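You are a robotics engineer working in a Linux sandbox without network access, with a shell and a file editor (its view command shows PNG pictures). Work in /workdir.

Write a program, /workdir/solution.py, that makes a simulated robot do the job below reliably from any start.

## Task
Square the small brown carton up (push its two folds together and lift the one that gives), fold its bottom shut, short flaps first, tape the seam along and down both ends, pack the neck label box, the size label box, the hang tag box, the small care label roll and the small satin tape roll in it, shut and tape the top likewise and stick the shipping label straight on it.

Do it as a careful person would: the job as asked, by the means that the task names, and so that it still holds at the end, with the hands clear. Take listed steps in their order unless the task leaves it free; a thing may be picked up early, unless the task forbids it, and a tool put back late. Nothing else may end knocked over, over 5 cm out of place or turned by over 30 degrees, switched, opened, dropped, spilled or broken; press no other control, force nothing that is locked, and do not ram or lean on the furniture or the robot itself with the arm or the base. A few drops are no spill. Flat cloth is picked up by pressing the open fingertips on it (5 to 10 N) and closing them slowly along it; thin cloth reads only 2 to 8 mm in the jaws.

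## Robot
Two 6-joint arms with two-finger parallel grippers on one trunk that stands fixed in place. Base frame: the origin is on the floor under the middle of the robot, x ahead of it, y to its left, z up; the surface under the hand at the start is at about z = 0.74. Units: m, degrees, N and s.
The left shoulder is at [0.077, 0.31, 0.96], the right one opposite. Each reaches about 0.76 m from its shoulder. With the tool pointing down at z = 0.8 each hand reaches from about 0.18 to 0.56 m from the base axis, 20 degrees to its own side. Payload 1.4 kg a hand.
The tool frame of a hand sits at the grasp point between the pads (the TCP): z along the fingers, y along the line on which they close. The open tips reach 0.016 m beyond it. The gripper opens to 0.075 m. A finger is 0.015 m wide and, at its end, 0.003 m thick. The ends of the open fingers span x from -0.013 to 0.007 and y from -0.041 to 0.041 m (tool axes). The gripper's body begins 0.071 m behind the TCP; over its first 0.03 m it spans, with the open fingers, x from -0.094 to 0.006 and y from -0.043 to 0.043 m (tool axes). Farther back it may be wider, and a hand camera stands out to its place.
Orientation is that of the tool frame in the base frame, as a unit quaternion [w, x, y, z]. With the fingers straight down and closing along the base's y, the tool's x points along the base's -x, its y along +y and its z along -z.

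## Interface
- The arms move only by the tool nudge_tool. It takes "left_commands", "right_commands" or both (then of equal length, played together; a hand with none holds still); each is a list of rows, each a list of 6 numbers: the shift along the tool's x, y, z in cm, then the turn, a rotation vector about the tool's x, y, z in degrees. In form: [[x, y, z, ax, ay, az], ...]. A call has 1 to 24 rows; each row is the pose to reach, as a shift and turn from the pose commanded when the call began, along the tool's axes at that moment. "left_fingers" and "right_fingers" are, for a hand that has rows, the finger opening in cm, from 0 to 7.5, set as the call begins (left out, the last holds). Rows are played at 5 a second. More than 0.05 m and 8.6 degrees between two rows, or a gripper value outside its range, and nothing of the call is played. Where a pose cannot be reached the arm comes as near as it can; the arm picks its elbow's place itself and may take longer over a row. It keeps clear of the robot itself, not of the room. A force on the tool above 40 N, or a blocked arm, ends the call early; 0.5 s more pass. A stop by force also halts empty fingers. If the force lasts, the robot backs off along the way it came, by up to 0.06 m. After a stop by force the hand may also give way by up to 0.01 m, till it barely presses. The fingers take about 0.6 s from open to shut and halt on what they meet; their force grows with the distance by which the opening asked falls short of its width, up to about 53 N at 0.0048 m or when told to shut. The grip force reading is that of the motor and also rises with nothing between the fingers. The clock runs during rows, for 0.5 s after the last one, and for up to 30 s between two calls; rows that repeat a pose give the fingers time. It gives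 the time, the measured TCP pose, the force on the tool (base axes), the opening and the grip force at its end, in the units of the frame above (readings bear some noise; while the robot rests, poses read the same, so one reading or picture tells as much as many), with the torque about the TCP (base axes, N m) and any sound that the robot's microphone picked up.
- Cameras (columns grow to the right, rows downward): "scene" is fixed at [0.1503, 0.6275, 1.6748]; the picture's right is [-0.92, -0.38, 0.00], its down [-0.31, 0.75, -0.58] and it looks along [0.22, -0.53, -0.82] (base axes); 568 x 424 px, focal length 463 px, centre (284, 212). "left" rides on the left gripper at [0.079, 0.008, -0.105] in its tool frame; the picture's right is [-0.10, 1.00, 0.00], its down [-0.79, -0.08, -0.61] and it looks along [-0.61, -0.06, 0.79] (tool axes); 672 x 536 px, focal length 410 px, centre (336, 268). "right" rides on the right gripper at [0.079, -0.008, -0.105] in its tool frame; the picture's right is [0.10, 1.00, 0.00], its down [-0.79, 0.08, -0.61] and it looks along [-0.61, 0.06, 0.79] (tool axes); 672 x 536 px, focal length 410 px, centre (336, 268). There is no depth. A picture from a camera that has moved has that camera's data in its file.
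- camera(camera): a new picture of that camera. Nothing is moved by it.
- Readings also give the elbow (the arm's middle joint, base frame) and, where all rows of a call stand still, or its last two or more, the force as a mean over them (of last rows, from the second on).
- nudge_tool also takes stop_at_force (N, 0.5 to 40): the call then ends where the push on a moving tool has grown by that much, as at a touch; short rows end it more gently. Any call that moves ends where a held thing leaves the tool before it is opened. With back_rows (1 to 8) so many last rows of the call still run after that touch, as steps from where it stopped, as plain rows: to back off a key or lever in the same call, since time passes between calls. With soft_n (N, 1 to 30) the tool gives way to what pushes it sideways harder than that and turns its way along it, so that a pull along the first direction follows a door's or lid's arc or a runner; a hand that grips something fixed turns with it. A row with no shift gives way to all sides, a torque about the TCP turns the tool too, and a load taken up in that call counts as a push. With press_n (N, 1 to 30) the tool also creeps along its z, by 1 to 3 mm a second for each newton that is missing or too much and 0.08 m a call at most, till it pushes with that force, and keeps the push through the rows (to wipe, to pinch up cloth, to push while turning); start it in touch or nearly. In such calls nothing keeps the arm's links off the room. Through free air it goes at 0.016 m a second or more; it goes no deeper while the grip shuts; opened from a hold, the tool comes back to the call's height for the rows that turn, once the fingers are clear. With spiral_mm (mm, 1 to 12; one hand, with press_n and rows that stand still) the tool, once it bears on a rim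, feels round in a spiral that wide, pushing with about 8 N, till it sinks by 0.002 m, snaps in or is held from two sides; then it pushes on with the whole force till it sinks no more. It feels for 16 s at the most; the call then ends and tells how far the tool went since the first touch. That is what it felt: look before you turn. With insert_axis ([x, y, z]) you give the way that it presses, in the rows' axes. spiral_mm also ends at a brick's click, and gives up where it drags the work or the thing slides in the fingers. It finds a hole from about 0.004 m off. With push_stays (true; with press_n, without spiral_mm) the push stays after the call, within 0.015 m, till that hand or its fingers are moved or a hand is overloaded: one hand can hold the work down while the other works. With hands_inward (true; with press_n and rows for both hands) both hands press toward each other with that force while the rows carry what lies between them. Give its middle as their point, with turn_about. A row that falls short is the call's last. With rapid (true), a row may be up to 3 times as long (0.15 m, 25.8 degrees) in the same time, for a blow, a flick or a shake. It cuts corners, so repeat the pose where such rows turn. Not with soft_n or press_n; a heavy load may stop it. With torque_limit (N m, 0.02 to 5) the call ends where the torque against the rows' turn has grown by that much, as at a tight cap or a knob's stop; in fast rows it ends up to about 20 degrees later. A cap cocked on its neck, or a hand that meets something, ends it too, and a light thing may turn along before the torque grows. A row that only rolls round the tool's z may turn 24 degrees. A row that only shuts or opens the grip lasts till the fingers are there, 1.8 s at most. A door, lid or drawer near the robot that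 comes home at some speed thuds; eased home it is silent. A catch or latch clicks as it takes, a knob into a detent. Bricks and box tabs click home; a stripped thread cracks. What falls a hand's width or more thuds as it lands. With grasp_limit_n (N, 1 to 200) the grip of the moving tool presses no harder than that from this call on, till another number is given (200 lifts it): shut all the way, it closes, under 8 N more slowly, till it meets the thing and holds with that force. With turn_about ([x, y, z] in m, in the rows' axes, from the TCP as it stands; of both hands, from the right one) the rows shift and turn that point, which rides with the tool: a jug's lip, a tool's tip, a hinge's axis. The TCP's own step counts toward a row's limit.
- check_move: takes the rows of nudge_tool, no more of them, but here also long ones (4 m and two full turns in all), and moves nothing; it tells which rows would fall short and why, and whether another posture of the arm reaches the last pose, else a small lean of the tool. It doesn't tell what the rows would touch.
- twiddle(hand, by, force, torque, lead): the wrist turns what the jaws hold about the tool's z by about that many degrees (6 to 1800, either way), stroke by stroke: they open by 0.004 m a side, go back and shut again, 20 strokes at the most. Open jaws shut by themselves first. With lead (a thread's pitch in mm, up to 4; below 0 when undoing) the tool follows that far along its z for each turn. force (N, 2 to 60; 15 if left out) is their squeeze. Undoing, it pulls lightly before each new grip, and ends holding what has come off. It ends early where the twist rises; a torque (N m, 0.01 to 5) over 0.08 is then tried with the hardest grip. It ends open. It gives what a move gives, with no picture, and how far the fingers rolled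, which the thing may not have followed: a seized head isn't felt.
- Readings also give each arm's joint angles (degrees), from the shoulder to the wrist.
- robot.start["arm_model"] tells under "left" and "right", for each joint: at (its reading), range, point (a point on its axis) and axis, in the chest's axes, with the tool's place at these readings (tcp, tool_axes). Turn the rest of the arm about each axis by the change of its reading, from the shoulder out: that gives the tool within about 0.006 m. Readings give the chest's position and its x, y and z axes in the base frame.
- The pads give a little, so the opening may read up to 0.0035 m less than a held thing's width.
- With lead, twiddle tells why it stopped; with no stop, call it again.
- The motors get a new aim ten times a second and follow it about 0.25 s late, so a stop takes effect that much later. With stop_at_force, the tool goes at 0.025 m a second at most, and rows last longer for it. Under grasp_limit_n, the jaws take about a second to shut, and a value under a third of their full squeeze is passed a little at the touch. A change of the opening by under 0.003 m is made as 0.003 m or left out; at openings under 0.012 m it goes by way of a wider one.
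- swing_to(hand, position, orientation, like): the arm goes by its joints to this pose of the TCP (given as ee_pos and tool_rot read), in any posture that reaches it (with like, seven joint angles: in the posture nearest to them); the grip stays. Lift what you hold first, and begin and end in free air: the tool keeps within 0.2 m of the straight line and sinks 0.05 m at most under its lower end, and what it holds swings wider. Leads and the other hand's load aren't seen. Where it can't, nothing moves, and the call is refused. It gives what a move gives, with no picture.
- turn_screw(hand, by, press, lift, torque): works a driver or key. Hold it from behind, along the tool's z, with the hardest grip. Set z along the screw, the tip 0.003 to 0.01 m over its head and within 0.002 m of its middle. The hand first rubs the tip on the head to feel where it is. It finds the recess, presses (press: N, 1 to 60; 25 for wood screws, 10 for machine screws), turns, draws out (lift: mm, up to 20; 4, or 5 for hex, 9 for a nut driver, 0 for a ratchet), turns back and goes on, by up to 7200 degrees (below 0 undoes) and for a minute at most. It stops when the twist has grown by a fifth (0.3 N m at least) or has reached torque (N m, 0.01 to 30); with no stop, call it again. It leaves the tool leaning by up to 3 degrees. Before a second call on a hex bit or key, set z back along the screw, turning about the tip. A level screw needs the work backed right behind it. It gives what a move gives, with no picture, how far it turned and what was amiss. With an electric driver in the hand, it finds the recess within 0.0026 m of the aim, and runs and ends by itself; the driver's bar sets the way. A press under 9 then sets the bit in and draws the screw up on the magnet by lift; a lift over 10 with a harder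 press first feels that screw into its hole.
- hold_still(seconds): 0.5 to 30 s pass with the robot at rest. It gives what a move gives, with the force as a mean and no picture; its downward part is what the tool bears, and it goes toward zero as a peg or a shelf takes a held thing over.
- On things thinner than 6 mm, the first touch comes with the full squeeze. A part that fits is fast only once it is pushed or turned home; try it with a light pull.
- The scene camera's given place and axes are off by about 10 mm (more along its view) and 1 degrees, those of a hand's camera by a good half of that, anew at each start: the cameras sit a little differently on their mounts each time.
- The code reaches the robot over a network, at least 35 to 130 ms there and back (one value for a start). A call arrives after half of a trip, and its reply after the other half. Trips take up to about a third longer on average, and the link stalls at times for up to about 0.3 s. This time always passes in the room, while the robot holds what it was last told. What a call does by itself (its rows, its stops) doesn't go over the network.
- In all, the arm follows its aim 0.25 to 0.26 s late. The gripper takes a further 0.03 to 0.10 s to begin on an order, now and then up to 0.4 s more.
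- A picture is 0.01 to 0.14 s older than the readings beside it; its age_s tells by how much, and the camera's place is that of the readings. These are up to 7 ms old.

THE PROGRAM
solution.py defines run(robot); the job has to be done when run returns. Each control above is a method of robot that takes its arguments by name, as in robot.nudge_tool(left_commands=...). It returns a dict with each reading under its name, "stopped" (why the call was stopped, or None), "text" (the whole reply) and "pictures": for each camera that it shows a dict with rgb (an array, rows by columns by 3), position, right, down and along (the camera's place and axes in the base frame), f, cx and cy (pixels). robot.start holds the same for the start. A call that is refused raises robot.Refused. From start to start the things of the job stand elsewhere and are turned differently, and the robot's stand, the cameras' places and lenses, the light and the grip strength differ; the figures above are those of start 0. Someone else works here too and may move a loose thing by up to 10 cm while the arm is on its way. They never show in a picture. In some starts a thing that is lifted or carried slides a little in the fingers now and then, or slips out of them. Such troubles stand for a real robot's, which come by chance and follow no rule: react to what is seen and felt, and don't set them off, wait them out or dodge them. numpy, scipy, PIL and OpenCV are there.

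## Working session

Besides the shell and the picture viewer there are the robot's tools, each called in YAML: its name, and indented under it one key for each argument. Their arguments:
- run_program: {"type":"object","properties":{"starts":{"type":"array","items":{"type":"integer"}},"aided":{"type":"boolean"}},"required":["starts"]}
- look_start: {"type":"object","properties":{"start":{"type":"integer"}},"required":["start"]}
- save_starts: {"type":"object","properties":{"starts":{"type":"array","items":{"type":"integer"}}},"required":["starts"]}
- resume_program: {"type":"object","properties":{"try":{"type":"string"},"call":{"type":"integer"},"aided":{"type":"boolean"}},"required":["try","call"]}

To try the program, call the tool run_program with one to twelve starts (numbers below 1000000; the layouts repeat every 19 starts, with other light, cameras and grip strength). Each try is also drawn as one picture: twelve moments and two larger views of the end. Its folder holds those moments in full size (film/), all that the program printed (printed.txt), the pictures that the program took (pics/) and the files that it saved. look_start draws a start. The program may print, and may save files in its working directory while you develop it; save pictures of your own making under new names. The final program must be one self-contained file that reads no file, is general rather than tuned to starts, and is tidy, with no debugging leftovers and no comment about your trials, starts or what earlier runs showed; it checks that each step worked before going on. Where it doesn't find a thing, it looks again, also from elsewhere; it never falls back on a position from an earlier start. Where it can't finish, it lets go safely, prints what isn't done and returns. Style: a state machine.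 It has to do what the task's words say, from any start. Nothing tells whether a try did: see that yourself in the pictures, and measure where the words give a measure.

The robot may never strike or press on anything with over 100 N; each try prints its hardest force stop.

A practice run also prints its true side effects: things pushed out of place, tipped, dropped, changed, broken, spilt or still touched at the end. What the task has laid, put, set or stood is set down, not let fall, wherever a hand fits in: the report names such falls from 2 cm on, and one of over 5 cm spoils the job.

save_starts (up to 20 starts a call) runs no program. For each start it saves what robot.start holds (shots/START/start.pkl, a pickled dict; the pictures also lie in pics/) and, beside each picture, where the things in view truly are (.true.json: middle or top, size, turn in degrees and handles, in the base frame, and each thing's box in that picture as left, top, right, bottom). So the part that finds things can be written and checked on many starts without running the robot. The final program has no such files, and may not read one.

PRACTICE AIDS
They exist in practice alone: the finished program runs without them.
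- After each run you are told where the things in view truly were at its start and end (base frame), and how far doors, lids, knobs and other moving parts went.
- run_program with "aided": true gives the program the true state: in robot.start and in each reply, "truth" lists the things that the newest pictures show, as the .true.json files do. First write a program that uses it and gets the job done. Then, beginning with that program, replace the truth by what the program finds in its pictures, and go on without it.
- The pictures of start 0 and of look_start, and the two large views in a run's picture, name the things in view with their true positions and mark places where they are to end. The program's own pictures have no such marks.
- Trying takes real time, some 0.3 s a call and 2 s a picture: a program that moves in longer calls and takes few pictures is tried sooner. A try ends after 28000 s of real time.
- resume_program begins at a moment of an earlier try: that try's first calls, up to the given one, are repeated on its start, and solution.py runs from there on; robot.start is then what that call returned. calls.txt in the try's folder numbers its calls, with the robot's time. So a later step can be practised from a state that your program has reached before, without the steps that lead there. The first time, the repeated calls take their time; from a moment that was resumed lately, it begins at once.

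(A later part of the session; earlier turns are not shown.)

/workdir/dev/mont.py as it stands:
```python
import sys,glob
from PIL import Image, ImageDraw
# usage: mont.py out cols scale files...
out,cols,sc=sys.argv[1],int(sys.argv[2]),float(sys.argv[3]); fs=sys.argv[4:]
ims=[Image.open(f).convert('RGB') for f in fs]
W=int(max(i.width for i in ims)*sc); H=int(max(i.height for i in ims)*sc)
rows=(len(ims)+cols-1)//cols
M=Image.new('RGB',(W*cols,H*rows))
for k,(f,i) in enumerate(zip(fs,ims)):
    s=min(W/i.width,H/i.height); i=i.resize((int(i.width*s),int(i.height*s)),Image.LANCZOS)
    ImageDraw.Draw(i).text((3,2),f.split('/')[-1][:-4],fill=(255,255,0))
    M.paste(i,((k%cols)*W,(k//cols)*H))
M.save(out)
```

run_program:
  starts: [124,125,126,127,128,129,130,131,132,133,134,135]

```text
start 124: the program ran to its end; ended at 1043 s after 532 calls; force stops 0; side effects: none; picture: runs/100_start124/film.png
truly, at the start (base frame, m): small brown carton middle [0.367, -0.033, 0.742], turned -82.0 degrees; neck label box middle [0.344, 0.209, 0.757], turned 81.0 degrees; small brown carton inside top [0.323, -0.04, 0.818], turned -82.0 degrees; size label box middle [0.221, 0.183, 0.755], turned -72.0 degrees; hang tag box middle [0.525, 0.115, 0.758], turned -171.0 degrees; small care label roll middle [0.288, 0.385, 0.756], turned -104.0 degrees; small satin tape roll middle [0.488, 0.372, 0.756], turned 29.0 degrees; shipping label middle [0.597, -0.297, 0.815], turned -93.0 degrees; small brown carton front bottom flap middle [0.279, -0.046, 0.742], turned to 0.0 degrees (shut 90.0, open 0.0); small brown carton back bottom flap middle [0.3, -0.194, 0.751], turned to 0.0 degrees (shut 90.0, open 0.0); small brown carton left bottom flap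 middle [0.278, -0.011, 0.748], turned to 0.0 degrees (shut 90.0, open 0.0); small brown carton back wall middle [0.388, -0.182, 0.751], turned to 178.0 degrees (shut 90.0, open 0.0); small brown carton left wall middle [0.362, 0.002, 0.748], turned to 2.0 degrees (shut 90.0, open 0.0); small brown carton right bottom flap middle [0.309, -0.229, 0.744], turned to -0.0 degrees (shut 90.0, open 0.0); small brown carton right wall middle [0.394, -0.216, 0.744], turned to 2.0 degrees (shut 90.0, open 0.0); small brown carton front top flap middle [0.455, -0.02, 0.742], turned to 0.0 degrees (shut 90.0, open 0.0)
truly, at the end (base frame, m): small brown carton middle [0.478, 0.005, 0.792], turned -68.0 degrees; shipping label middle [0.445, -0.011, 0.845], turned 22.0 degrees; red tape gun middle [0.358, -0.526, 0.769], turned 0.0 degrees; small brown carton right top flap middle [0.434, -0.095, 0.839], turned to 89.7 degrees (shut 90.0, open 0.0); small brown carton right wall middle [0.45, -0.13, 0.792], turned to 87.5 degrees (shut 90.0, open 0.0); small brown carton left wall middle [0.365, 0.077, 0.792], turned to 87.5 degrees (shut 90.0, open 0.0); small brown carton back top flap middle [0.373, -0.044, 0.843], turned to 89.8 degrees (shut 90.0, open 0.0); small brown carton back wall middle [0.338, -0.059, 0.792], turned to 92.5 degrees (shut 90.0, open 0.0); small brown carton left top flap middle [0.381, 0.042, 0.839], turned to 89.7 degrees (shut 90.0, open 0.0); label feeder middle [0.63, -0.299, 0.777], turned -93.0 degrees
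truly, parts that move: small brown carton front bottom flap turns from 90 (shut) to 0 (open) degrees: 0 at the start, 0 to 90.3 on the way, 90 at the end; small brown carton back bottom flap turns from 90 (shut) to 0 (open) degrees: 0 at the start, -14.3 to 90.3 on the way, 90 at the end; small brown carton left bottom flap turns from 90 (shut) to 0 (open) degrees: 0 at the start, 0 to 103 on the way, 89.7 at the end; small brown carton back wall turns from 90 (shut) to 0 (open) degrees: 178 at the start, 45 to 178 on the way, 92.5 at the end; small brown carton left wall turns from 90 (shut) to 0 (open) degrees: 2 at the start, 2 to 135 on the way, 87.5 at the end; small brown carton right bottom flap turns from 90 (shut) to 0 (open) degrees: -0 at the start, -0.7 to 114.7 on the way, 89.7 at the end; small brown carton right wall turns from 90 (shut) to 0 (open) degrees: 2 at the start, 2 to 135 on the way, 87.5 at the end; small brown carton front top flap turns from 90 (shut) to 0 (open) degrees: 0 at the start, -2.5 to 90.3 on the way, 89.9 at the end
pack: the size label box is not where it was
The job is done.

start 125: the program ran to its end; ended at 1075 s after 574 calls; force stops 0; side effects: none; picture: runs/100_start125/film.png
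truly, at the start (base frame, m): small brown carton middle [0.417, -0.082, 0.742], turned -86.0 degrees; neck label box middle [0.559, 0.243, 0.757], turned 61.0 degrees; small brown carton inside top [0.372, -0.085, 0.818], turned -86.0 degrees; size label box middle [0.266, 0.254, 0.755], turned -112.0 degrees; hang tag box middle [0.353, 0.115, 0.758], turned 98.0 degrees; small care label roll middle [0.385, 0.278, 0.756], turned 179.0 degrees; small satin tape roll middle [0.517, 0.112, 0.756], turned 46.0 degrees; shipping label middle [0.599, -0.407, 0.815], turned -103.0 degrees; small brown carton front bottom flap middle [0.328, -0.087, 0.742], turned to 0.0 degrees (shut 90.0, open 0.0); small brown carton left bottom flap middle [0.33, -0.052, 0.748], turned to 0.0 degrees (shut 90.0, open 0.0); small brown carton back bottom flap middle [0.337, -0.237, 0.751], turned to 0.0 degrees (shut 90.0, open 0.0); small brown carton right bottom flap middle [0.344, -0.272, 0.744], turned to -0.0 degrees (shut 90.0, open 0.0); small brown carton left wall middle [0.415, -0.047, 0.748], turned to 2.0 degrees (shut 90.0, open 0.0); small brown carton back wall middle [0.426, -0.231, 0.751], turned to 178.0 degrees (shut 90.0, open 0.0); small brown carton right wall middle [0.428, -0.267, 0.744], turned to 2.0 degrees (shut 90.0, open 0.0); small brown carton left top flap middle [0.499, -0.041, 0.748], turned to 0.0 degrees (shut 90.0, open 0.0)
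truly, at the end (base frame, m): small brown carton middle [0.482, 0.04, 0.792], turned -45.0 degrees; shipping label middle [0.454, 0.011, 0.845], turned 45.0 degrees; red tape gun middle [0.382, -0.493, 0.769], turned -11.0 degrees; label feeder middle [0.631, -0.414, 0.777], turned -103.0 degrees; small brown carton back wall middle [0.378, -0.072, 0.792], turned to 92.5 degrees (shut 90.0, open 0.0); small brown carton left wall middle [0.351, 0.063, 0.792], turned to 87.5 degrees (shut 90.0, open 0.0); small brown carton back top flap middle [0.405, -0.046, 0.843], turned to 90.0 degrees (shut 90.0, open 0.0); small brown carton left top flap middle [0.379, 0.037, 0.839], turned to 90.0 degrees (shut 90.0, open 0.0); small brown carton right top flap middle [0.481, -0.07, 0.839], turned to 90.0 degrees (shut 90.0, open 0.0); small brown carton right wall middle [0.509, -0.096, 0.792], turned to 87.5 degrees (shut 90.0, open 0.0)
truly, parts that move: small brown carton front bottom flap turns from 90 (shut) to 0 (open) degrees: 0 at the start, 0 to 90.3 on the way, 90 at the end; small brown carton left bottom flap turns from 90 (shut) to 0 (open) degrees: 0 at the start, -0.6 to 105.8 on the way, 89.7 at the end; small brown carton back bottom flap turns from 90 (shut) to 0 (open) degrees: 0 at the start, -14.1 to 90.3 on the way, 90 at the end; small brown carton right bottom flap turns from 90 (shut) to 0 (open) degrees: -0 at the start, -1 to 116.2 on the way, 89.7 at the end; small brown carton left wall turns from 90 (shut) to 0 (open) degrees: 2 at the start, 2 to 135 on the way, 87.5 at the end; small brown carton back wall turns from 90 (shut) to 0 (open) degrees: 178 at the start, 45 to 178 on the way, 92.5 at the end; small brown carton right wall turns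 from 90 (shut) to 0 (open) degrees: 2 at the start, 2 to 135 on the way, 87.5 at the end; small brown carton left top flap turns from 90 (shut) to 0 (open) degrees: 0 at the start, -1.3 to 106.1 on the way, 90 at the end
The job is done.

start 126: the program ran to its end; ended at 1091 s after 554 calls; force stops 0; side effects: none; picture: runs/100_start126/film.png
truly, at the start (base frame, m): small brown carton middle [0.323, 0.005, 0.742], turned -70.0 degrees; neck label box middle [0.346, 0.199, 0.757], turned 178.0 degrees; small brown carton inside top [0.281, -0.01, 0.818], turned -70.0 degrees; size label box middle [0.284, 0.325, 0.755], turned 1.0 degrees; hang tag box middle [0.265, 0.418, 0.758], turned 157.0 degrees; small care label roll middle [0.53, 0.146, 0.756], turned 29.0 degrees; small satin tape roll middle [0.44, 0.352, 0.756], turned -160.0 degrees; shipping label middle [0.514, -0.286, 0.815], turned -72.0 degrees; small brown carton front bottom flap middle [0.239, -0.024, 0.742], turned to 0.0 degrees (shut 90.0, open 0.0); small brown carton left bottom flap middle [0.231, 0.01, 0.748], turned to 0.0 degrees (shut 90.0, open 0.0); small brown carton back bottom flap middle [0.289, -0.166, 0.751], turned to 0.0 degrees (shut 90.0, open 0.0); small brown carton left wall middle [0.311, 0.038, 0.748], turned to 2.0 degrees (shut 90.0, open 0.0); small brown carton back wall middle [0.373, -0.136, 0.751], turned to 178.0 degrees (shut 90.0, open 0.0); small brown carton front top flap middle [0.406, 0.035, 0.742], turned to 0.0 degrees (shut 90.0, open 0.0); small brown carton left top flap middle [0.391, 0.067, 0.748], turned to 0.0 degrees (shut 90.0, open 0.0); small brown carton back top flap middle [0.457, -0.106, 0.751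], turned to 0.0 degrees (shut 90.0, open 0.0)
truly, at the end (base frame, m): small brown carton middle [0.481, 0.025, 0.792], turned -48.0 degrees; shipping label middle [0.45, 0.0, 0.846], turned 42.0 degrees; red tape gun middle [0.451, -0.453, 0.769], turned 8.0 degrees; label feeder middle [0.546, -0.276, 0.777], turned -72.0 degrees; small brown carton back wall middle [0.371, -0.083, 0.792], turned to 92.5 degrees (shut 90.0, open 0.0); small brown carton back top flap middle [0.4, -0.058, 0.843], turned to 89.9 degrees (shut 90.0, open 0.0); small brown carton right top flap middle [0.475, -0.085, 0.839], turned to 89.7 degrees (shut 90.0, open 0.0); small brown carton right wall middle [0.501, -0.112, 0.792], turned to 87.5 degrees (shut 90.0, open 0.0); small brown carton left wall middle [0.351, 0.053, 0.792], turned to 87.5 degrees (shut 90.0, open 0.0); small brown carton left top flap middle [0.378, 0.026, 0.839], turned to 89.7 degrees (shut 90.0, open 0.0)
truly, parts that move: small brown carton front bottom flap turns from 90 (shut) to 0 (open) degrees: 0 at the start, 0 to 90.3 on the way, 90 at the end; small brown carton left bottom flap turns from 90 (shut) to 0 (open) degrees: 0 at the start, -0.7 to 104.6 on the way, 89.7 at the end; small brown carton back bottom flap turns from 90 (shut) to 0 (open) degrees: 0 at the start, -14 to 90.3 on the way, 90 at the end; small brown carton left wall turns from 90 (shut) to 0 (open) degrees: 2 at the start, 2 to 135 on the way, 87.5 at the end; small brown carton back wall turns from 90 (shut) to 0 (open) degrees: 178 at the start, 45 to 178 on the way, 92.5 at the end; small brown carton front top flap turns from 90 (shut) to 0 (open) degrees: 0 at the start, -0.6 to 90.3 on the way, 88.9 at the end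; small brown carton left top flap turns from 90 (shut) to 0 (open) degrees: 0 at the start, -1.5 to 104.6 on the way, 89.7 at the end; small brown carton back top flap turns from 90 (shut) to 0 (open) degrees: 0 at the start, -1.5 to 90.3 on the way, 89.9 at the end
fold_short_flaps: the left flap did not fold
fold_short_flaps: the left flap did not fold
fold_short_flaps: the left flap did not fold
The job is done.

start 127: the program ran to its end; ended at 1221 s after 692 calls; force stops 0; side effects: none; picture: runs/100_start127/film.png
truly, at the start (base frame, m): small brown carton middle [0.483, 0.027, 0.742], turned -122.0 degrees; neck label box middle [0.485, 0.262, 0.757], turned 143.0 degrees; small brown carton inside top [0.445, 0.051, 0.818], turned -122.0 degrees; size label box middle [0.506, 0.418, 0.755], turned 114.0 degrees; hang tag box middle [0.628, 0.238, 0.758], turned 171.0 degrees; small care label roll middle [0.674, 0.095, 0.756], turned -109.0 degrees; small satin tape roll middle [0.366, 0.339, 0.756], turned 92.0 degrees; shipping label middle [0.698, -0.251, 0.815], turned -104.0 degrees; small brown carton back bottom flap middle [0.328, -0.054, 0.751], turned to 0.0 degrees (shut 90.0, open 0.0); small brown carton right bottom flap middle [0.313, -0.085, 0.744], turned to -0.0 degrees (shut 90.0, open 0.0); small brown carton back wall middle [0.404, -0.1, 0.751], turned to 178.0 degrees (shut 90.0, open 0.0); small brown carton left bottom flap middle [0.429, 0.102, 0.748], turned to 0.0 degrees (shut 90.0, open 0.0); small brown carton right wall middle [0.385, -0.13, 0.744], turned to 2.0 degrees (shut 90.0, open 0.0); small brown carton front bottom flap middle [0.407, 0.074, 0.742], turned to 0.0 degrees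 (shut 90.0, open 0.0); small brown carton back top flap middle [0.479, -0.147, 0.751], turned to 0.0 degrees (shut 90.0, open 0.0); small brown carton right top flap middle [0.457, -0.175, 0.744], turned to -0.0 degrees (shut 90.0, open 0.0)
truly, at the end (base frame, m): small brown carton middle [0.47, 0.004, 0.792], turned -68.0 degrees; shipping label middle [0.437, -0.009, 0.846], turned 21.0 degrees; red tape gun middle [0.577, -0.455, 0.769], turned 13.0 degrees; small brown carton right wall middle [0.441, -0.131, 0.792], turned to 87.6 degrees (shut 90.0, open 0.0); small brown carton right top flap middle [0.426, -0.096, 0.839], turned to 89.7 degrees (shut 90.0, open 0.0); small brown carton left wall middle [0.359, 0.077, 0.792], turned to 87.6 degrees (shut 90.0, open 0.0); small brown carton back top flap middle [0.365, -0.044, 0.843], turned to 89.8 degrees (shut 90.0, open 0.0); small brown carton left top flap middle [0.374, 0.042, 0.839], turned to 89.7 degrees (shut 90.0, open 0.0); small brown carton back wall middle [0.33, -0.058, 0.792], turned to 92.4 degrees (shut 90.0, open 0.0)
truly, parts that move: small brown carton back bottom flap turns from 90 (shut) to 0 (open) degrees: 0 at the start, -13.3 to 90.3 on the way, 90 at the end; small brown carton right bottom flap turns from 90 (shut) to 0 (open) degrees: -0 at the start, -0.7 to 115.2 on the way, 89.7 at the end; small brown carton back wall turns from 90 (shut) to 0 (open) degrees: 178 at the start, 45 to 178 on the way, 92.4 at the end; small brown carton left bottom flap turns from 90 (shut) to 0 (open) degrees: 0 at the start, 0 to 105.7 on the way, 89.7 at the end; small brown carton right wall turns from 90 (shut) to 0 (open) degrees: 2 at the start, 2 to 135 on the way, 87.6 at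 the end; small brown carton front bottom flap turns from 90 (shut) to 0 (open) degrees: 0 at the start, 0 to 90.3 on the way, 90 at the end; small brown carton back top flap turns from 90 (shut) to 0 (open) degrees: 0 at the start, -1.4 to 90.3 on the way, 89.8 at the end; small brown carton right top flap turns from 90 (shut) to 0 (open) degrees: -0 at the start, -0.5 to 107.2 on the way, 89.7 at the end
survey: the care label roll was not found
pack: a move was stopped (stopped in row 5 (left hand): the held thing left the tool; the commanded pose is now the measured one)
fold_short_flaps: the left flap did not fold
fold_short_flaps: the left flap did not fold
The job is done.

start 128: the program ran to its end; ended at 1103 s after 585 calls; force stops 0; side effects: none; picture: runs/100_start128/film.png
truly, at the start (base frame, m): small brown carton middle [0.399, 0.006, 0.742], turned -87.0 degrees; neck label box middle [0.381, 0.353, 0.757], turned 173.0 degrees; small brown carton inside top [0.355, 0.003, 0.818], turned -87.0 degrees; size label box middle [0.625, 0.164, 0.755], turned -144.0 degrees; hang tag box middle [0.655, 0.045, 0.758], turned 31.0 degrees; small care label roll middle [0.618, 0.35, 0.756], turned -60.0 degrees; small satin tape roll middle [0.444, 0.221, 0.756], turned -117.0 degrees; shipping label middle [0.671, -0.231, 0.815], turned -107.0 degrees; small brown carton back bottom flap middle [0.319, -0.149, 0.751], turned to 0.0 degrees (shut 90.0, open 0.0); small brown carton back wall middle [0.407, -0.144, 0.751], turned to 178.0 degrees (shut 90.0, open 0.0); small brown carton front bottom flap middle [0.311, 0.001, 0.742], turned to 0.0 degrees (shut 90.0, open 0.0); small brown carton left bottom flap middle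 [0.313, 0.036, 0.748], turned to 0.0 degrees (shut 90.0, open 0.0); small brown carton left wall middle [0.398, 0.041, 0.748], turned to 2.0 degrees (shut 90.0, open 0.0); small brown carton back top flap middle [0.496, -0.139, 0.751], turned to 0.0 degrees (shut 90.0, open 0.0); small brown carton left top flap middle [0.482, 0.045, 0.748], turned to 0.0 degrees (shut 90.0, open 0.0); small brown carton front top flap middle [0.488, 0.01, 0.742], turned to 0.0 degrees (shut 90.0, open 0.0)
truly, at the end (base frame, m): small brown carton middle [0.477, -0.013, 0.792], turned -83.0 degrees; shipping label middle [0.448, -0.019, 0.845], turned 7.0 degrees; red tape gun middle [0.559, -0.452, 0.769], turned 22.0 degrees; small brown carton right wall middle [0.416, -0.137, 0.792], turned to 87.5 degrees (shut 90.0, open 0.0); small brown carton right top flap middle [0.41, -0.099, 0.839], turned to 89.7 degrees (shut 90.0, open 0.0); small brown carton left wall middle [0.387, 0.085, 0.792], turned to 87.5 degrees (shut 90.0, open 0.0); small brown carton left top flap middle [0.393, 0.048, 0.839], turned to 89.7 degrees (shut 90.0, open 0.0); small brown carton back top flap middle [0.364, -0.034, 0.843], turned to 89.9 degrees (shut 90.0, open 0.0); small brown carton back wall middle [0.326, -0.039, 0.792], turned to 92.5 degrees (shut 90.0, open 0.0)
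truly, parts that move: small brown carton back bottom flap turns from 90 (shut) to 0 (open) degrees: 0 at the start, -12.6 to 90.3 on the way, 90 at the end; small brown carton back wall turns from 90 (shut) to 0 (open) degrees: 178 at the start, 45 to 178 on the way, 92.5 at the end; small brown carton front bottom flap turns from 90 (shut) to 0 (open) degrees: 0 at the start, 0 to 90.3 on the way, 90 at the end; small brown carton left bottom flap turns from 90 (shut) to 0 (open) degrees: 0 at the start, -1.1 to 105.3 on the way, 89.7 at the end; small brown carton left wall turns from 90 (shut) to 0 (open) degrees: 2 at the start, 2 to 135 on the way, 87.5 at the end; small brown carton back top flap turns from 90 (shut) to 0 (open) degrees: 0 at the start, -0.2 to 90.3 on the way, 89.9 at the end; small brown carton left top flap turns from 90 (shut) to 0 (open) degrees: 0 at the start, -1.2 to 104.9 on the way, 89.7 at the end; small brown carton front top flap turns from 90 (shut) to 0 (open) degrees: 0 at the start, -1.4 to 90.3 on the way, 90.1 at the end
clear_space: a move was stopped (stopped in row 5 (left hand): the held thing left the tool; the commanded pose is now the measured one)
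clear_space: the satin tape roll is not where it was
The job is done.

start 129: the program ran to its end; ended at 1074 s after 563 calls; force stops 0; side effects: none; picture: runs/100_start129/film.png
truly, at the start (base frame, m): small brown carton middle [0.461, 0.053, 0.742], turned -103.0 degrees; neck label box middle [0.448, 0.319, 0.757], turned -94.0 degrees; small brown carton inside top [0.417, 0.063, 0.818], turned -103.0 degrees; size label box middle [0.476, 0.48, 0.755], turned 13.0 degrees; hang tag box middle [0.326, 0.325, 0.758], turned -5.0 degrees; small care label roll middle [0.556, 0.227, 0.756], turned -81.0 degrees; small satin tape roll middle [0.567, 0.353, 0.756], turned -72.0 degrees; shipping label middle [0.673, -0.211, 0.815], turned -105.0 degrees; small brown carton back bottom flap middle [0.34, -0.073, 0.751], turned to 0.0 degrees (shut 90.0, open 0.0); small brown carton right bottom flap middle [0.336, -0.108, 0.744], turned to -0.0 degrees (shut 90.0, open 0.0); small brown carton front bottom flap middle [0.374, 0.073, 0.742], turned to 0.0 degrees (shut 90.0, open 0.0); small brown carton left bottom flap middle [0.386, 0.106, 0.748], turned to 0.0 degrees (shut 90.0, open 0.0); small brown carton back wall middle [0.427, -0.093, 0.751], turned to 178.0 degrees (shut 90.0, open 0.0); small brown carton right wall middle [0.419, -0.128, 0.744], turned to 2.0 degrees (shut 90.0, open 0.0); small brown carton left wall middle [0.469, 0.087, 0.748], turned to 2.0 degrees (shut 90.0, open 0.0); small brown carton back top flap middle [0.513, -0.113, 0.751], turned to 0.0 degrees (shut 90.0, open 0.0)
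truly, at the end (base frame, m): small brown carton middle [0.485, 0.002, 0.792], turned -67.0 degrees; shipping label middle [0.448, -0.013, 0.845], turned 24.0 degrees; red tape gun middle [0.542, -0.414, 0.769], turned -14.0 degrees; small brown carton right top flap middle [0.442, -0.099, 0.839], turned to 89.9 degrees (shut 90.0, open 0.0); small brown carton right wall middle [0.458, -0.134, 0.792], turned to 87.6 degrees (shut 90.0, open 0.0); small brown carton left wall middle [0.371, 0.072, 0.792], turned to 87.6 degrees (shut 90.0, open 0.0); small brown carton back top flap middle [0.381, -0.048, 0.843], turned to 90.0 degrees (shut 90.0, open 0.0); small brown carton back wall middle [0.345, -0.063, 0.792], turned to 92.4 degrees (shut 90.0, open 0.0); small brown carton left top flap middle [0.388, 0.038, 0.839], turned to 89.9 degrees (shut 90.0, open 0.0)
truly, parts that move: small brown carton back bottom flap turns from 90 (shut) to 0 (open) degrees: 0 at the start, -14.3 to 90.3 on the way, 90 at the end; small brown carton right bottom flap turns from 90 (shut) to 0 (open) degrees: -0 at the start, -0.9 to 112.2 on the way, 89.7 at the end; small brown carton front bottom flap turns from 90 (shut) to 0 (open) degrees: 0 at the start, 0 to 90.3 on the way, 90 at the end; small brown carton left bottom flap turns from 90 (shut) to 0 (open) degrees: 0 at the start, -0.5 to 103.3 on the way, 89.7 at the end; small brown carton back wall turns from 90 (shut) to 0 (open) degrees: 178 at the start, 45 to 178 on the way, 92.4 at the end; small brown carton right wall turns from 90 (shut) to 0 (open) degrees: 2 at the start, 2 to 135 on the way, 87.6 at the end; small brown carton left wall turns from 90 (shut) to 0 (open) degrees: 2 at the start, 2 to 135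 on the way, 87.6 at the end; small brown carton back top flap turns from 90 (shut) to 0 (open) degrees: 0 at the start, -0.5 to 90.3 on the way, 90 at the end
run_tape: the tape gun has snagged
pack: a move was stopped (stopped in row 4 (left hand): the held thing left the tool; the commanded pose is now the measured one)
The job is done.

start 130: the program ran to its end; ended at 1066 s after 555 calls; force stops 0; side effects: none; picture: runs/100_start130/film.png
truly, at the start (base frame, m): small brown carton middle [0.468, -0.025, 0.742], turned -83.0 degrees; neck label box middle [0.498, 0.177, 0.757], turned -170.0 degrees; small brown carton inside top [0.423, -0.03, 0.818], turned -83.0 degrees; size label box middle [0.685, 0.249, 0.755], turned 117.0 degrees; hang tag box middle [0.342, 0.269, 0.758], turned 54.0 degrees; small care label roll middle [0.387, 0.146, 0.756], turned -14.0 degrees; small satin tape roll middle [0.656, 0.108, 0.756], turned 9.0 degrees; shipping label middle [0.652, -0.32, 0.815], turned -63.0 degrees; small brown carton left bottom flap middle [0.379, 0.0, 0.748], turned to 0.0 degrees (shut 90.0, open 0.0); red tape gun middle [0.543, -0.498, 0.769], turned -9.0 degrees; small brown carton left wall middle [0.464, 0.01, 0.748], turned to 2.0 degrees (shut 90.0, open 0.0); small brown carton front bottom flap middle [0.38, -0.035, 0.742], turned to 0.0 degrees (shut 90.0, open 0.0); small brown carton left top flap middle [0.548, 0.02, 0.748], turned to 0.0 degrees (shut 90.0, open 0.0); small brown carton right bottom flap middle [0.405, -0.219, 0.744], turned to -0.0 degrees (shut 90.0, open 0.0); small brown carton front top flap middle [0.556, -0.015, 0.742], turned to 0.0 degrees (shut 90.0, open 0.0);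 small brown carton back bottom flap middle [0.397, -0.184, 0.751], turned to 0.0 degrees (shut 90.0, open 0.0)
truly, at the end (base frame, m): small brown carton middle [0.484, 0.042, 0.792], turned -44.0 degrees; shipping label middle [0.46, 0.012, 0.845], turned 47.0 degrees; red tape gun middle [0.544, -0.493, 0.769], turned -8.0 degrees; small brown carton back wall middle [0.382, -0.073, 0.792], turned to 92.3 degrees (shut 90.0, open 0.0); small brown carton left wall middle [0.352, 0.062, 0.792], turned to 87.7 degrees (shut 90.0, open 0.0); small brown carton left top flap middle [0.381, 0.037, 0.839], turned to 90.0 degrees (shut 90.0, open 0.0); small brown carton back top flap middle [0.408, -0.045, 0.843], turned to 90.0 degrees (shut 90.0, open 0.0); small brown carton right top flap middle [0.485, -0.068, 0.839], turned to 90.0 degrees (shut 90.0, open 0.0); small brown carton right wall middle [0.514, -0.093, 0.792], turned to 87.7 degrees (shut 90.0, open 0.0)
truly, parts that move: small brown carton left bottom flap turns from 90 (shut) to 0 (open) degrees: 0 at the start, -0.3 to 103.7 on the way, 89.7 at the end; small brown carton left wall turns from 90 (shut) to 0 (open) degrees: 2 at the start, 2 to 135 on the way, 87.7 at the end; small brown carton front bottom flap turns from 90 (shut) to 0 (open) degrees: 0 at the start, 0 to 90.3 on the way, 90 at the end; small brown carton left top flap turns from 90 (shut) to 0 (open) degrees: 0 at the start, -0.8 to 105.8 on the way, 90 at the end; small brown carton right bottom flap turns from 90 (shut) to 0 (open) degrees: -0 at the start, -0.7 to 113 on the way, 89.7 at the end; small brown carton front top flap turns from 90 (shut) to 0 (open) degrees: 0 at the start, -1.9 to 90.3 on the way, 90.3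 at the end; small brown carton back bottom flap turns from 90 (shut) to 0 (open) degrees: 0 at the start, -13.7 to 90.3 on the way, 90 at the end; small brown carton right wall turns from 90 (shut) to 0 (open) degrees: 2 at the start, 2 to 135 on the way, 87.7 at the end
The job is done.

start 131: the program ran to its end; ended at 1082 s after 573 calls; force stops 0; side effects: none; picture: runs/100_start131/film.png
truly, at the start (base frame, m): small brown carton middle [0.385, 0.005, 0.742], turned -64.0 degrees; neck label box middle [0.358, 0.337, 0.757], turned -123.0 degrees; small brown carton inside top [0.345, -0.015, 0.818], turned -64.0 degrees; size label box middle [0.224, 0.212, 0.755], turned -110.0 degrees; hang tag box middle [0.329, 0.198, 0.758], turned -53.0 degrees; small care label roll middle [0.574, 0.1, 0.756], turned -126.0 degrees; small satin tape roll middle [0.436, 0.224, 0.756], turned -14.0 degrees; shipping label middle [0.522, -0.364, 0.815], turned -112.0 degrees; small brown carton back bottom flap middle [0.371, -0.169, 0.751], turned to 0.0 degrees (shut 90.0, open 0.0); small brown carton front bottom flap middle [0.305, -0.034, 0.742], turned to 0.0 degrees (shut 90.0, open 0.0); small brown carton left bottom flap middle [0.294, -0.001, 0.748], turned to 0.0 degrees (shut 90.0, open 0.0); small brown carton right bottom flap middle [0.39, -0.199, 0.744], turned to -0.0 degrees (shut 90.0, open 0.0); small brown carton back wall middle [0.451, -0.13, 0.751], turned to 178.0 degrees (shut 90.0, open 0.0); small brown carton left top flap middle [0.446, 0.074, 0.748], turned to 0.0 degrees (shut 90.0, open 0.0); small brown carton left wall middle [0.37, 0.036, 0.748], turned to 2.0 degrees (shut 90.0, open 0.0);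 small brown carton right wall middle [0.467, -0.162, 0.744], turned to 2.0 degrees (shut 90.0, open 0.0)
truly, at the end (base frame, m): small brown carton middle [0.469, -0.012, 0.792], turned -60.0 degrees; neck label box middle [0.435, -0.11, 0.764], turned 122.0 degrees; size label box middle [0.441, -0.114, 0.796], turned 123.0 degrees; shipping label middle [0.522, -0.364, 0.815], turned -112.0 degrees; red tape gun middle [0.404, -0.575, 0.769], turned 16.0 degrees; label feeder middle [0.553, -0.376, 0.777], turned -112.0 degrees; small brown carton back top flap middle [0.339, -0.096, 0.881], turned to -1.4 degrees (shut 90.0, open 0.0); small brown carton right top flap middle [0.442, -0.122, 0.858], turned to 61.3 degrees (shut 90.0, open 0.0); small brown carton right wall middle [0.46, -0.151, 0.792], turned to 87.4 degrees (shut 90.0, open 0.0); small brown carton back wall middle [0.339, -0.095, 0.792], turned to 92.6 degrees (shut 90.0, open 0.0); small brown carton right bottom flap middle [0.44, -0.118, 0.745], turned to 89.7 degrees (shut 90.0, open 0.0); small brown carton left top flap middle [0.364, 0.018, 0.864], turned to 50.1 degrees (shut 90.0, open 0.0); small brown carton left wall middle [0.348, 0.043, 0.792], turned to 87.4 degrees (shut 90.0, open 0.0); small brown carton back bottom flap middle [0.372, -0.076, 0.742], turned to 90.0 degrees (shut 90.0, open 0.0)
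truly, parts that move: small brown carton back bottom flap turns from 90 (shut) to 0 (open) degrees: 0 at the start, -14.1 to 90.3 on the way, 90 at the end; small brown carton front bottom flap turns from 90 (shut) to 0 (open) degrees: 0 at the start, 0 to 90.3 on the way, 90 at the end; small brown carton left bottom flap turns from 90 (shut) to 0 (open) degrees: 0 at the start, -1.5 to 105 on the way, 89.7 at the end; small brown carton right bottom flap turns from 90 (shut) to 0 (open) degrees: -0 at the start, -0.3 to 114.1 on the way, 89.7 at the end; small brown carton back wall turns from 90 (shut) to 0 (open) degrees: 178 at the start, 45 to 178 on the way, 92.6 at the end; small brown carton left top flap turns from 90 (shut) to 0 (open) degrees: 0 at the start, -1.1 to 86 on the way, 50.1 at the end; small brown carton left wall turns from 90 (shut) to 0 (open) degrees: 2 at the start, 2 to 135 on the way, 87.4 at the end; small brown carton right wall turns from 90 (shut) to 0 (open) degrees: 2 at the start, 2 to 135 on the way, 87.4 at the end
run_tape: the tape broke on the way
fold_short_flaps: the left flap did not fold
fold_short_flaps: the left flap did not fold
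fold_short_flaps: the left flap did not fold
fold_short_flaps: the left flap did not fold
fold_short_flaps: the left flap did not fold
fold_short_flaps: the left flap did not fold
Not done: top shut and taped; label stuck on

start 132: the program ran to its end; ended at 1057 s after 569 calls; force stops 0; side effects: none; picture: runs/100_start132/film.png
truly, at the start (base frame, m): small brown carton middle [0.331, 0.002, 0.742], turned -96.0 degrees; neck label box middle [0.385, 0.38, 0.757], turned 164.0 degrees; small brown carton inside top [0.286, 0.006, 0.818], turned -96.0 degrees; size label box middle [0.411, 0.23, 0.755], turned 143.0 degrees; hang tag box middle [0.237, 0.204, 0.758], turned -70.0 degrees; small care label roll middle [0.558, 0.418, 0.756], turned -103.0 degrees; small satin tape roll middle [0.525, 0.324, 0.756], turned 172.0 degrees; shipping label middle [0.507, -0.265, 0.815], turned -68.0 degrees; small brown carton front bottom flap middle [0.242, 0.011, 0.742], turned to 0.0 degrees (shut 90.0, open 0.0); small brown carton left bottom flap middle [0.25, 0.046, 0.748], turned to 0.0 degrees (shut 90.0, open 0.0); small brown carton back bottom flap middle [0.226, -0.138, 0.751], turned to 0.0 degrees (shut 90.0, open 0.0); small brown carton left wall middle [0.335, 0.037, 0.748], turned to 2.0 degrees (shut 90.0, open 0.0); small brown carton back wall middle [0.315, -0.147, 0.751], turned to 178.0 degrees (shut 90.0, open 0.0); small brown carton front top flap middle [0.419, -0.008, 0.742], turned to 0.0 degrees (shut 90.0, open 0.0); small brown carton left top flap middle [0.419, 0.027, 0.748], turned to 0.0 degrees (shut 90.0, open 0.0); small brown carton back top flap middle [0.403, -0.157, 0.751], turned to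 0.0 degrees (shut 90.0, open 0.0)
truly, at the end (base frame, m): small brown carton middle [0.479, 0.039, 0.792], turned -44.0 degrees; shipping label middle [0.45, 0.007, 0.845], turned 46.0 degrees; red tape gun middle [0.427, -0.455, 0.769], turned 10.0 degrees; label feeder middle [0.538, -0.253, 0.777], turned -68.0 degrees; small brown carton back wall middle [0.377, -0.075, 0.792], turned to 92.4 degrees (shut 90.0, open 0.0); small brown carton back top flap middle [0.404, -0.048, 0.843], turned to 90.0 degrees (shut 90.0, open 0.0); small brown carton left wall middle [0.348, 0.06, 0.792], turned to 87.6 degrees (shut 90.0, open 0.0); small brown carton left top flap middle [0.376, 0.034, 0.839], turned to 90.0 degrees (shut 90.0, open 0.0); small brown carton right top flap middle [0.48, -0.07, 0.839], turned to 90.0 degrees (shut 90.0, open 0.0); small brown carton right wall middle [0.509, -0.096, 0.792], turned to 87.6 degrees (shut 90.0, open 0.0)
truly, parts that move: small brown carton front bottom flap turns from 90 (shut) to 0 (open) degrees: 0 at the start, 0 to 90.3 on the way, 90 at the end; small brown carton left bottom flap turns from 90 (shut) to 0 (open) degrees: 0 at the start, -0.5 to 104.6 on the way, 89.7 at the end; small brown carton back bottom flap turns from 90 (shut) to 0 (open) degrees: 0 at the start, -17.9 to 90.3 on the way, 90 at the end; small brown carton left wall turns from 90 (shut) to 0 (open) degrees: 2 at the start, 2 to 135 on the way, 87.6 at the end; small brown carton back wall turns from 90 (shut) to 0 (open) degrees: 178 at the start, 45 to 178 on the way, 92.4 at the end; small brown carton front top flap turns from 90 (shut) to 0 (open) degrees: 0 at the start, -2.1 to 90.3 on the way, 90.3 at the end; small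 brown carton left top flap turns from 90 (shut) to 0 (open) degrees: 0 at the start, -0.9 to 105.9 on the way, 90 at the end; small brown carton back top flap turns from 90 (shut) to 0 (open) degrees: 0 at the start, -0.1 to 90.3 on the way, 90 at the end
clear_space: the satin tape roll is not where it was
pack: the fingers did not close on the care label roll
pack: the care label roll has fallen over
The job is done.

start 133: the program ran to its end; ended at 1068 s after 600 calls; force stops 0; side effects: none; picture: runs/100_start133/film.png
truly, at the start (base frame, m): small brown carton middle [0.391, -0.098, 0.742], turned -87.0 degrees; neck label box middle [0.6, -0.098, 0.757], turned 15.0 degrees; small brown carton inside top [0.347, -0.1, 0.818], turned -87.0 degrees; size label box middle [0.469, 0.23, 0.755], turned -1.0 degrees; hang tag box middle [0.553, 0.065, 0.758], turned -7.0 degrees; small care label roll middle [0.398, 0.107, 0.756], turned 32.0 degrees; small satin tape roll middle [0.622, 0.155, 0.756], turned -75.0 degrees; shipping label middle [0.736, -0.398, 0.815], turned -77.0 degrees; small brown carton front bottom flap middle [0.303, -0.103, 0.742], turned to 0.0 degrees (shut 90.0, open 0.0); small brown carton left bottom flap middle [0.305, -0.067, 0.748], turned to 0.0 degrees (shut 90.0, open 0.0); small brown carton left wall middle [0.39, -0.063, 0.748], turned to 2.0 degrees (shut 90.0, open 0.0); small brown carton back bottom flap middle [0.31, -0.252, 0.751], turned to 0.0 degrees (shut 90.0, open 0.0); small brown carton back wall middle [0.399, -0.248, 0.751], turned to 178.0 degrees (shut 90.0, open 0.0); small brown carton left top flap middle [0.475, -0.059, 0.748], turned to 0.0 degrees (shut 90.0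, open 0.0); small brown carton front top flap middle [0.48, -0.094, 0.742], turned to 0.0 degrees (shut 90.0, open 0.0); small brown carton back top flap middle [0.488, -0.243, 0.751], turned to 0.0 degrees (shut 90.0, open 0.0)
truly, at the end (base frame, m): small brown carton middle [0.486, 0.041, 0.792], turned -45.0 degrees; shipping label middle [0.458, 0.01, 0.847], turned 45.0 degrees; red tape gun middle [0.555, -0.572, 0.769], turned -12.0 degrees; small brown carton left wall middle [0.355, 0.063, 0.792], turned to 87.6 degrees (shut 90.0, open 0.0); small brown carton back wall middle [0.382, -0.072, 0.792], turned to 92.4 degrees (shut 90.0, open 0.0); small brown carton left top flap middle [0.383, 0.037, 0.839], turned to 89.7 degrees (shut 90.0, open 0.0); small brown carton back top flap middle [0.409, -0.045, 0.843], turned to 89.9 degrees (shut 90.0, open 0.0); small brown carton right top flap middle [0.485, -0.069, 0.839], turned to 89.7 degrees (shut 90.0, open 0.0); small brown carton right wall middle [0.513, -0.095, 0.792], turned to 87.6 degrees (shut 90.0, open 0.0)
truly, parts that move: small brown carton front bottom flap turns from 90 (shut) to 0 (open) degrees: 0 at the start, 0 to 90.3 on the way, 90 at the end; small brown carton left bottom flap turns from 90 (shut) to 0 (open) degrees: 0 at the start, -0.2 to 104.5 on the way, 89.7 at the end; small brown carton left wall turns from 90 (shut) to 0 (open) degrees: 2 at the start, 2 to 135 on the way, 87.6 at the end; small brown carton back bottom flap turns from 90 (shut) to 0 (open) degrees: 0 at the start, -14.2 to 90.3 on the way, 90 at the end; small brown carton back wall turns from 90 (shut) to 0 (open) degrees: 178 at the start, 45 to 178 on the way, 92.4 at the end; small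 brown carton left top flap turns from 90 (shut) to 0 (open) degrees: 0 at the start, -1 to 105 on the way, 89.7 at the end; small brown carton front top flap turns from 90 (shut) to 0 (open) degrees: 0 at the start, -0.4 to 90.3 on the way, 87.7 at the end; small brown carton back top flap turns from 90 (shut) to 0 (open) degrees: 0 at the start, -0.2 to 90.3 on the way, 89.9 at the end
clear_space: the size label box is not where it was
The job is done.

start 134: the program ran to its end; ended at 1389 s after 713 calls; force stops 0; side effects: none; picture: runs/100_start134/film.png
truly, at the start (base frame, m): small brown carton middle [0.26, -0.195, 0.742], turned -116.0 degrees; neck label box middle [0.318, 0.024, 0.757], turned 42.0 degrees; size label box middle [0.423, 0.1, 0.755], turned 9.0 degrees; hang tag box middle [0.432, -0.31, 0.758], turned -178.0 degrees; small care label roll middle [0.555, -0.107, 0.756], turned -15.0 degrees; small satin tape roll middle [0.511, -0.24, 0.756], turned -67.0 degrees; shipping label middle [0.194, -0.531, 0.815], turned -156.0 degrees; small brown carton back top flap middle [0.275, -0.368, 0.751], turned to 0.0 degrees (shut 90.0, open 0.0); small brown carton back wall middle [0.195, -0.33, 0.751], turned to 178.0 degrees (shut 90.0, open 0.0); label feeder middle [0.208, -0.561, 0.777], turned -156.0 degrees; small brown carton left bottom flap middle [0.198, -0.126, 0.748], turned to 0.0 degrees (shut 90.0, open 0.0); small brown carton left wall middle [0.275, -0.163, 0.748], turned to 2.0 degrees (shut 90.0, open 0.0); small brown carton back bottom flap middle [0.115, -0.291, 0.751], turned to 0.0 degrees (shut 90.0, open 0.0); small brown carton front top flap middle [0.34, -0.233, 0.742],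 turned to 0.0 degrees (shut 90.0, open 0.0); small brown carton front bottom flap middle [0.18, -0.156, 0.742], turned to 0.0 degrees (shut 90.0, open 0.0); small brown carton left top flap middle [0.351, -0.2, 0.748], turned to 0.0 degrees (shut 90.0, open 0.0)
truly, at the end (base frame, m): small brown carton middle [0.477, -0.056, 0.792], turned -114.0 degrees; shipping label middle [0.436, -0.036, 0.846], turned -24.0 degrees; label feeder middle [0.208, -0.561, 0.777], turned -155.0 degrees; leaflet middle [0.574, -0.437, 0.873], turned -132.0 degrees; small brown carton right wall middle [0.36, -0.129, 0.792], turned to 87.5 degrees (shut 90.0, open 0.0); small brown carton right top flap middle [0.374, -0.094, 0.839], turned to 89.7 degrees (shut 90.0, open 0.0); small brown carton left wall middle [0.451, 0.075, 0.792], turned to 87.5 degrees (shut 90.0, open 0.0); small brown carton left top flap middle [0.437, 0.039, 0.839], turned to 89.7 degrees (shut 90.0, open 0.0); red tape gun middle [-0.011, -0.626, 0.769], turned -61.0 degrees; small brown carton front top flap middle [0.442, -0.04, 0.843], turned to 89.4 degrees (shut 90.0, open 0.0); small brown carton back top flap middle [0.369, -0.014, 0.843], turned to 89.8 degrees (shut 90.0, open 0.0)
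truly, parts that move: small brown carton back top flap turns from 90 (shut) to 0 (open) degrees: 0 at the start, -0.2 to 90.3 on the way, 89.8 at the end; small brown carton back wall turns from 90 (shut) to 0 (open) degrees: 178 at the start, 45 to 178 on the way, 92.5 at the end; small brown carton left bottom flap turns from 90 (shut) to 0 (open) degrees: 0 at the start, -0.7 to 105.4 on the way, 89.7 at the end; small brown carton left wall turns from 90 (shut) to 0 (open) degrees: 2 at the start, 2 to 135 on the way, 87.5 at the end; small brown carton back bottom flap turns from 90 (shut) to 0 (open) degrees: 0 at the start, -12 to 90.3 on the way, 90 at the end; small brown carton front top flap turns from 90 (shut) to 0 (open) degrees: 0 at the start, -2 to 90.3 on the way, 89.4 at the end; small brown carton front bottom flap turns from 90 (shut) to 0 (open) degrees: 0 at the start, 0 to 90.3 on the way, 90 at the end; small brown carton left top flap turns from 90 (shut) to 0 (open) degrees: 0 at the start, -1.5 to 106.1 on the way, 89.7 at the end
there is no better place for the satin tape roll yet
The job is done.

start 135: the program ran to its end; ended at 955 s after 526 calls; force stops 0; side effects: none; picture: runs/100_start135/film.png
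truly, at the start (base frame, m): small brown carton middle [0.458, 0.011, 0.742], turned -100.0 degrees; neck label box middle [0.515, 0.242, 0.757], turned 44.0 degrees; small brown carton inside top [0.414, 0.019, 0.818], turned -100.0 degrees; size label box middle [0.348, 0.349, 0.755], turned -109.0 degrees; hang tag box middle [0.474, 0.443, 0.758], turned 141.0 degrees; small care label roll middle [0.388, 0.227, 0.756], turned -144.0 degrees; small satin tape roll middle [0.627, 0.275, 0.756], turned -70.0 degrees; shipping label middle [0.703, -0.262, 0.815], turned -77.0 degrees; small brown carton back bottom flap middle [0.344, -0.12, 0.751], turned to 0.0 degrees (shut 90.0, open 0.0); small brown carton front bottom flap middle [0.37, 0.027, 0.742], turned to 0.0 degrees (shut 90.0, open 0.0); small brown carton left bottom flap middle [0.38, 0.061, 0.748], turned to 0.0 degrees (shut 90.0, open 0.0); small brown carton back wall middle [0.431, -0.136, 0.751], turned to 178.0 degrees (shut 90.0, open 0.0); small brown carton left wall middle [0.464, 0.046, 0.748], turned to 2.0 degrees (shut 90.0, open 0.0); small brown carton right wall middle [0.425, -0.171, 0.744], turned to 2.0 degrees (shut 90.0, open 0.0); small brown carton back top flap middle [0.519, -0.152, 0.751], turned to 0.0 degrees (shut 90.0, open 0.0); small brown carton front top flap middle [0.545, -0.004, 0.742], turned to 0.0 degrees (shut 90.0, open 0.0)
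truly, at the end (base frame, m): small brown carton middle [0.486, 0.04, 0.792], turned -46.0 degrees; shipping label middle [0.458, 0.01, 0.845], turned 45.0 degrees; red tape gun middle [0.474, -0.445, 0.769], turned 10.0 degrees; small brown carton left wall middle [0.355, 0.064, 0.792], turned to 87.6 degrees (shut 90.0, open 0.0); small brown carton back wall middle [0.38, -0.072, 0.792], turned to 92.4 degrees (shut 90.0, open 0.0); small brown carton left top flap middle [0.382, 0.038, 0.839], turned to 89.9 degrees (shut 90.0, open 0.0); small brown carton back top flap middle [0.408, -0.045, 0.843], turned to 90.0 degrees (shut 90.0, open 0.0); small brown carton right top flap middle [0.484, -0.069, 0.839], turned to 89.9 degrees (shut 90.0, open 0.0); small brown carton right wall middle [0.511, -0.096, 0.792], turned to 87.6 degrees (shut 90.0, open 0.0)
truly, parts that move: small brown carton back bottom flap turns from 90 (shut) to 0 (open) degrees: 0 at the start, -14.3 to 90.3 on the way, 90 at the end; small brown carton front bottom flap turns from 90 (shut) to 0 (open) degrees: 0 at the start, 0 to 90.3 on the way, 90 at the end; small brown carton left bottom flap turns from 90 (shut) to 0 (open) degrees: 0 at the start, -0.6 to 105 on the way, 89.7 at the end; small brown carton back wall turns from 90 (shut) to 0 (open) degrees: 178 at the start, 45 to 178 on the way, 92.4 at the end; small brown carton left wall turns from 90 (shut) to 0 (open) degrees: 2 at the start, 2 to 135 on the way, 87.6 at the end; small brown carton right wall turns from 90 (shut) to 0 (open) degrees: 2 at the start, 2 to 135 on the way, 87.6 at the end; small brown carton back top flap turns from 90 (shut) to 0 (open) degrees: 0 at the start, 0 to 90.3 on the way, 90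 at the end; small brown carton front top flap turns from 90 (shut) to 0 (open) degrees: 0 at the start, -1.7 to 90.3 on the way, 90.3 at the end
The job is done.
```

```bash
cd /workdir
ls runs/100_start131/pics/*.png | tail -26 | xargs -n1 basename | tr '\n' ' '; python dev/mont.py tmp/m.png 4 0.5 $(ls runs/100_start131/pics/*.png | tail -26 | head -12)
```

```text
495_left.png 506_left.png 507_right.png 517_left.png 518_right.png 520_right.png 530_left.png 541_left.png 542_right.png 544_right.png 546_right.png 558_left.png 559_right.png 561_right.png 572_left.png 573_right.png 575_right.png 587_left.png 588_right.png 590_right.png 601_left.png 602_right.png 604_right.png 616_right.png 619_right.png 628_right.png 
```

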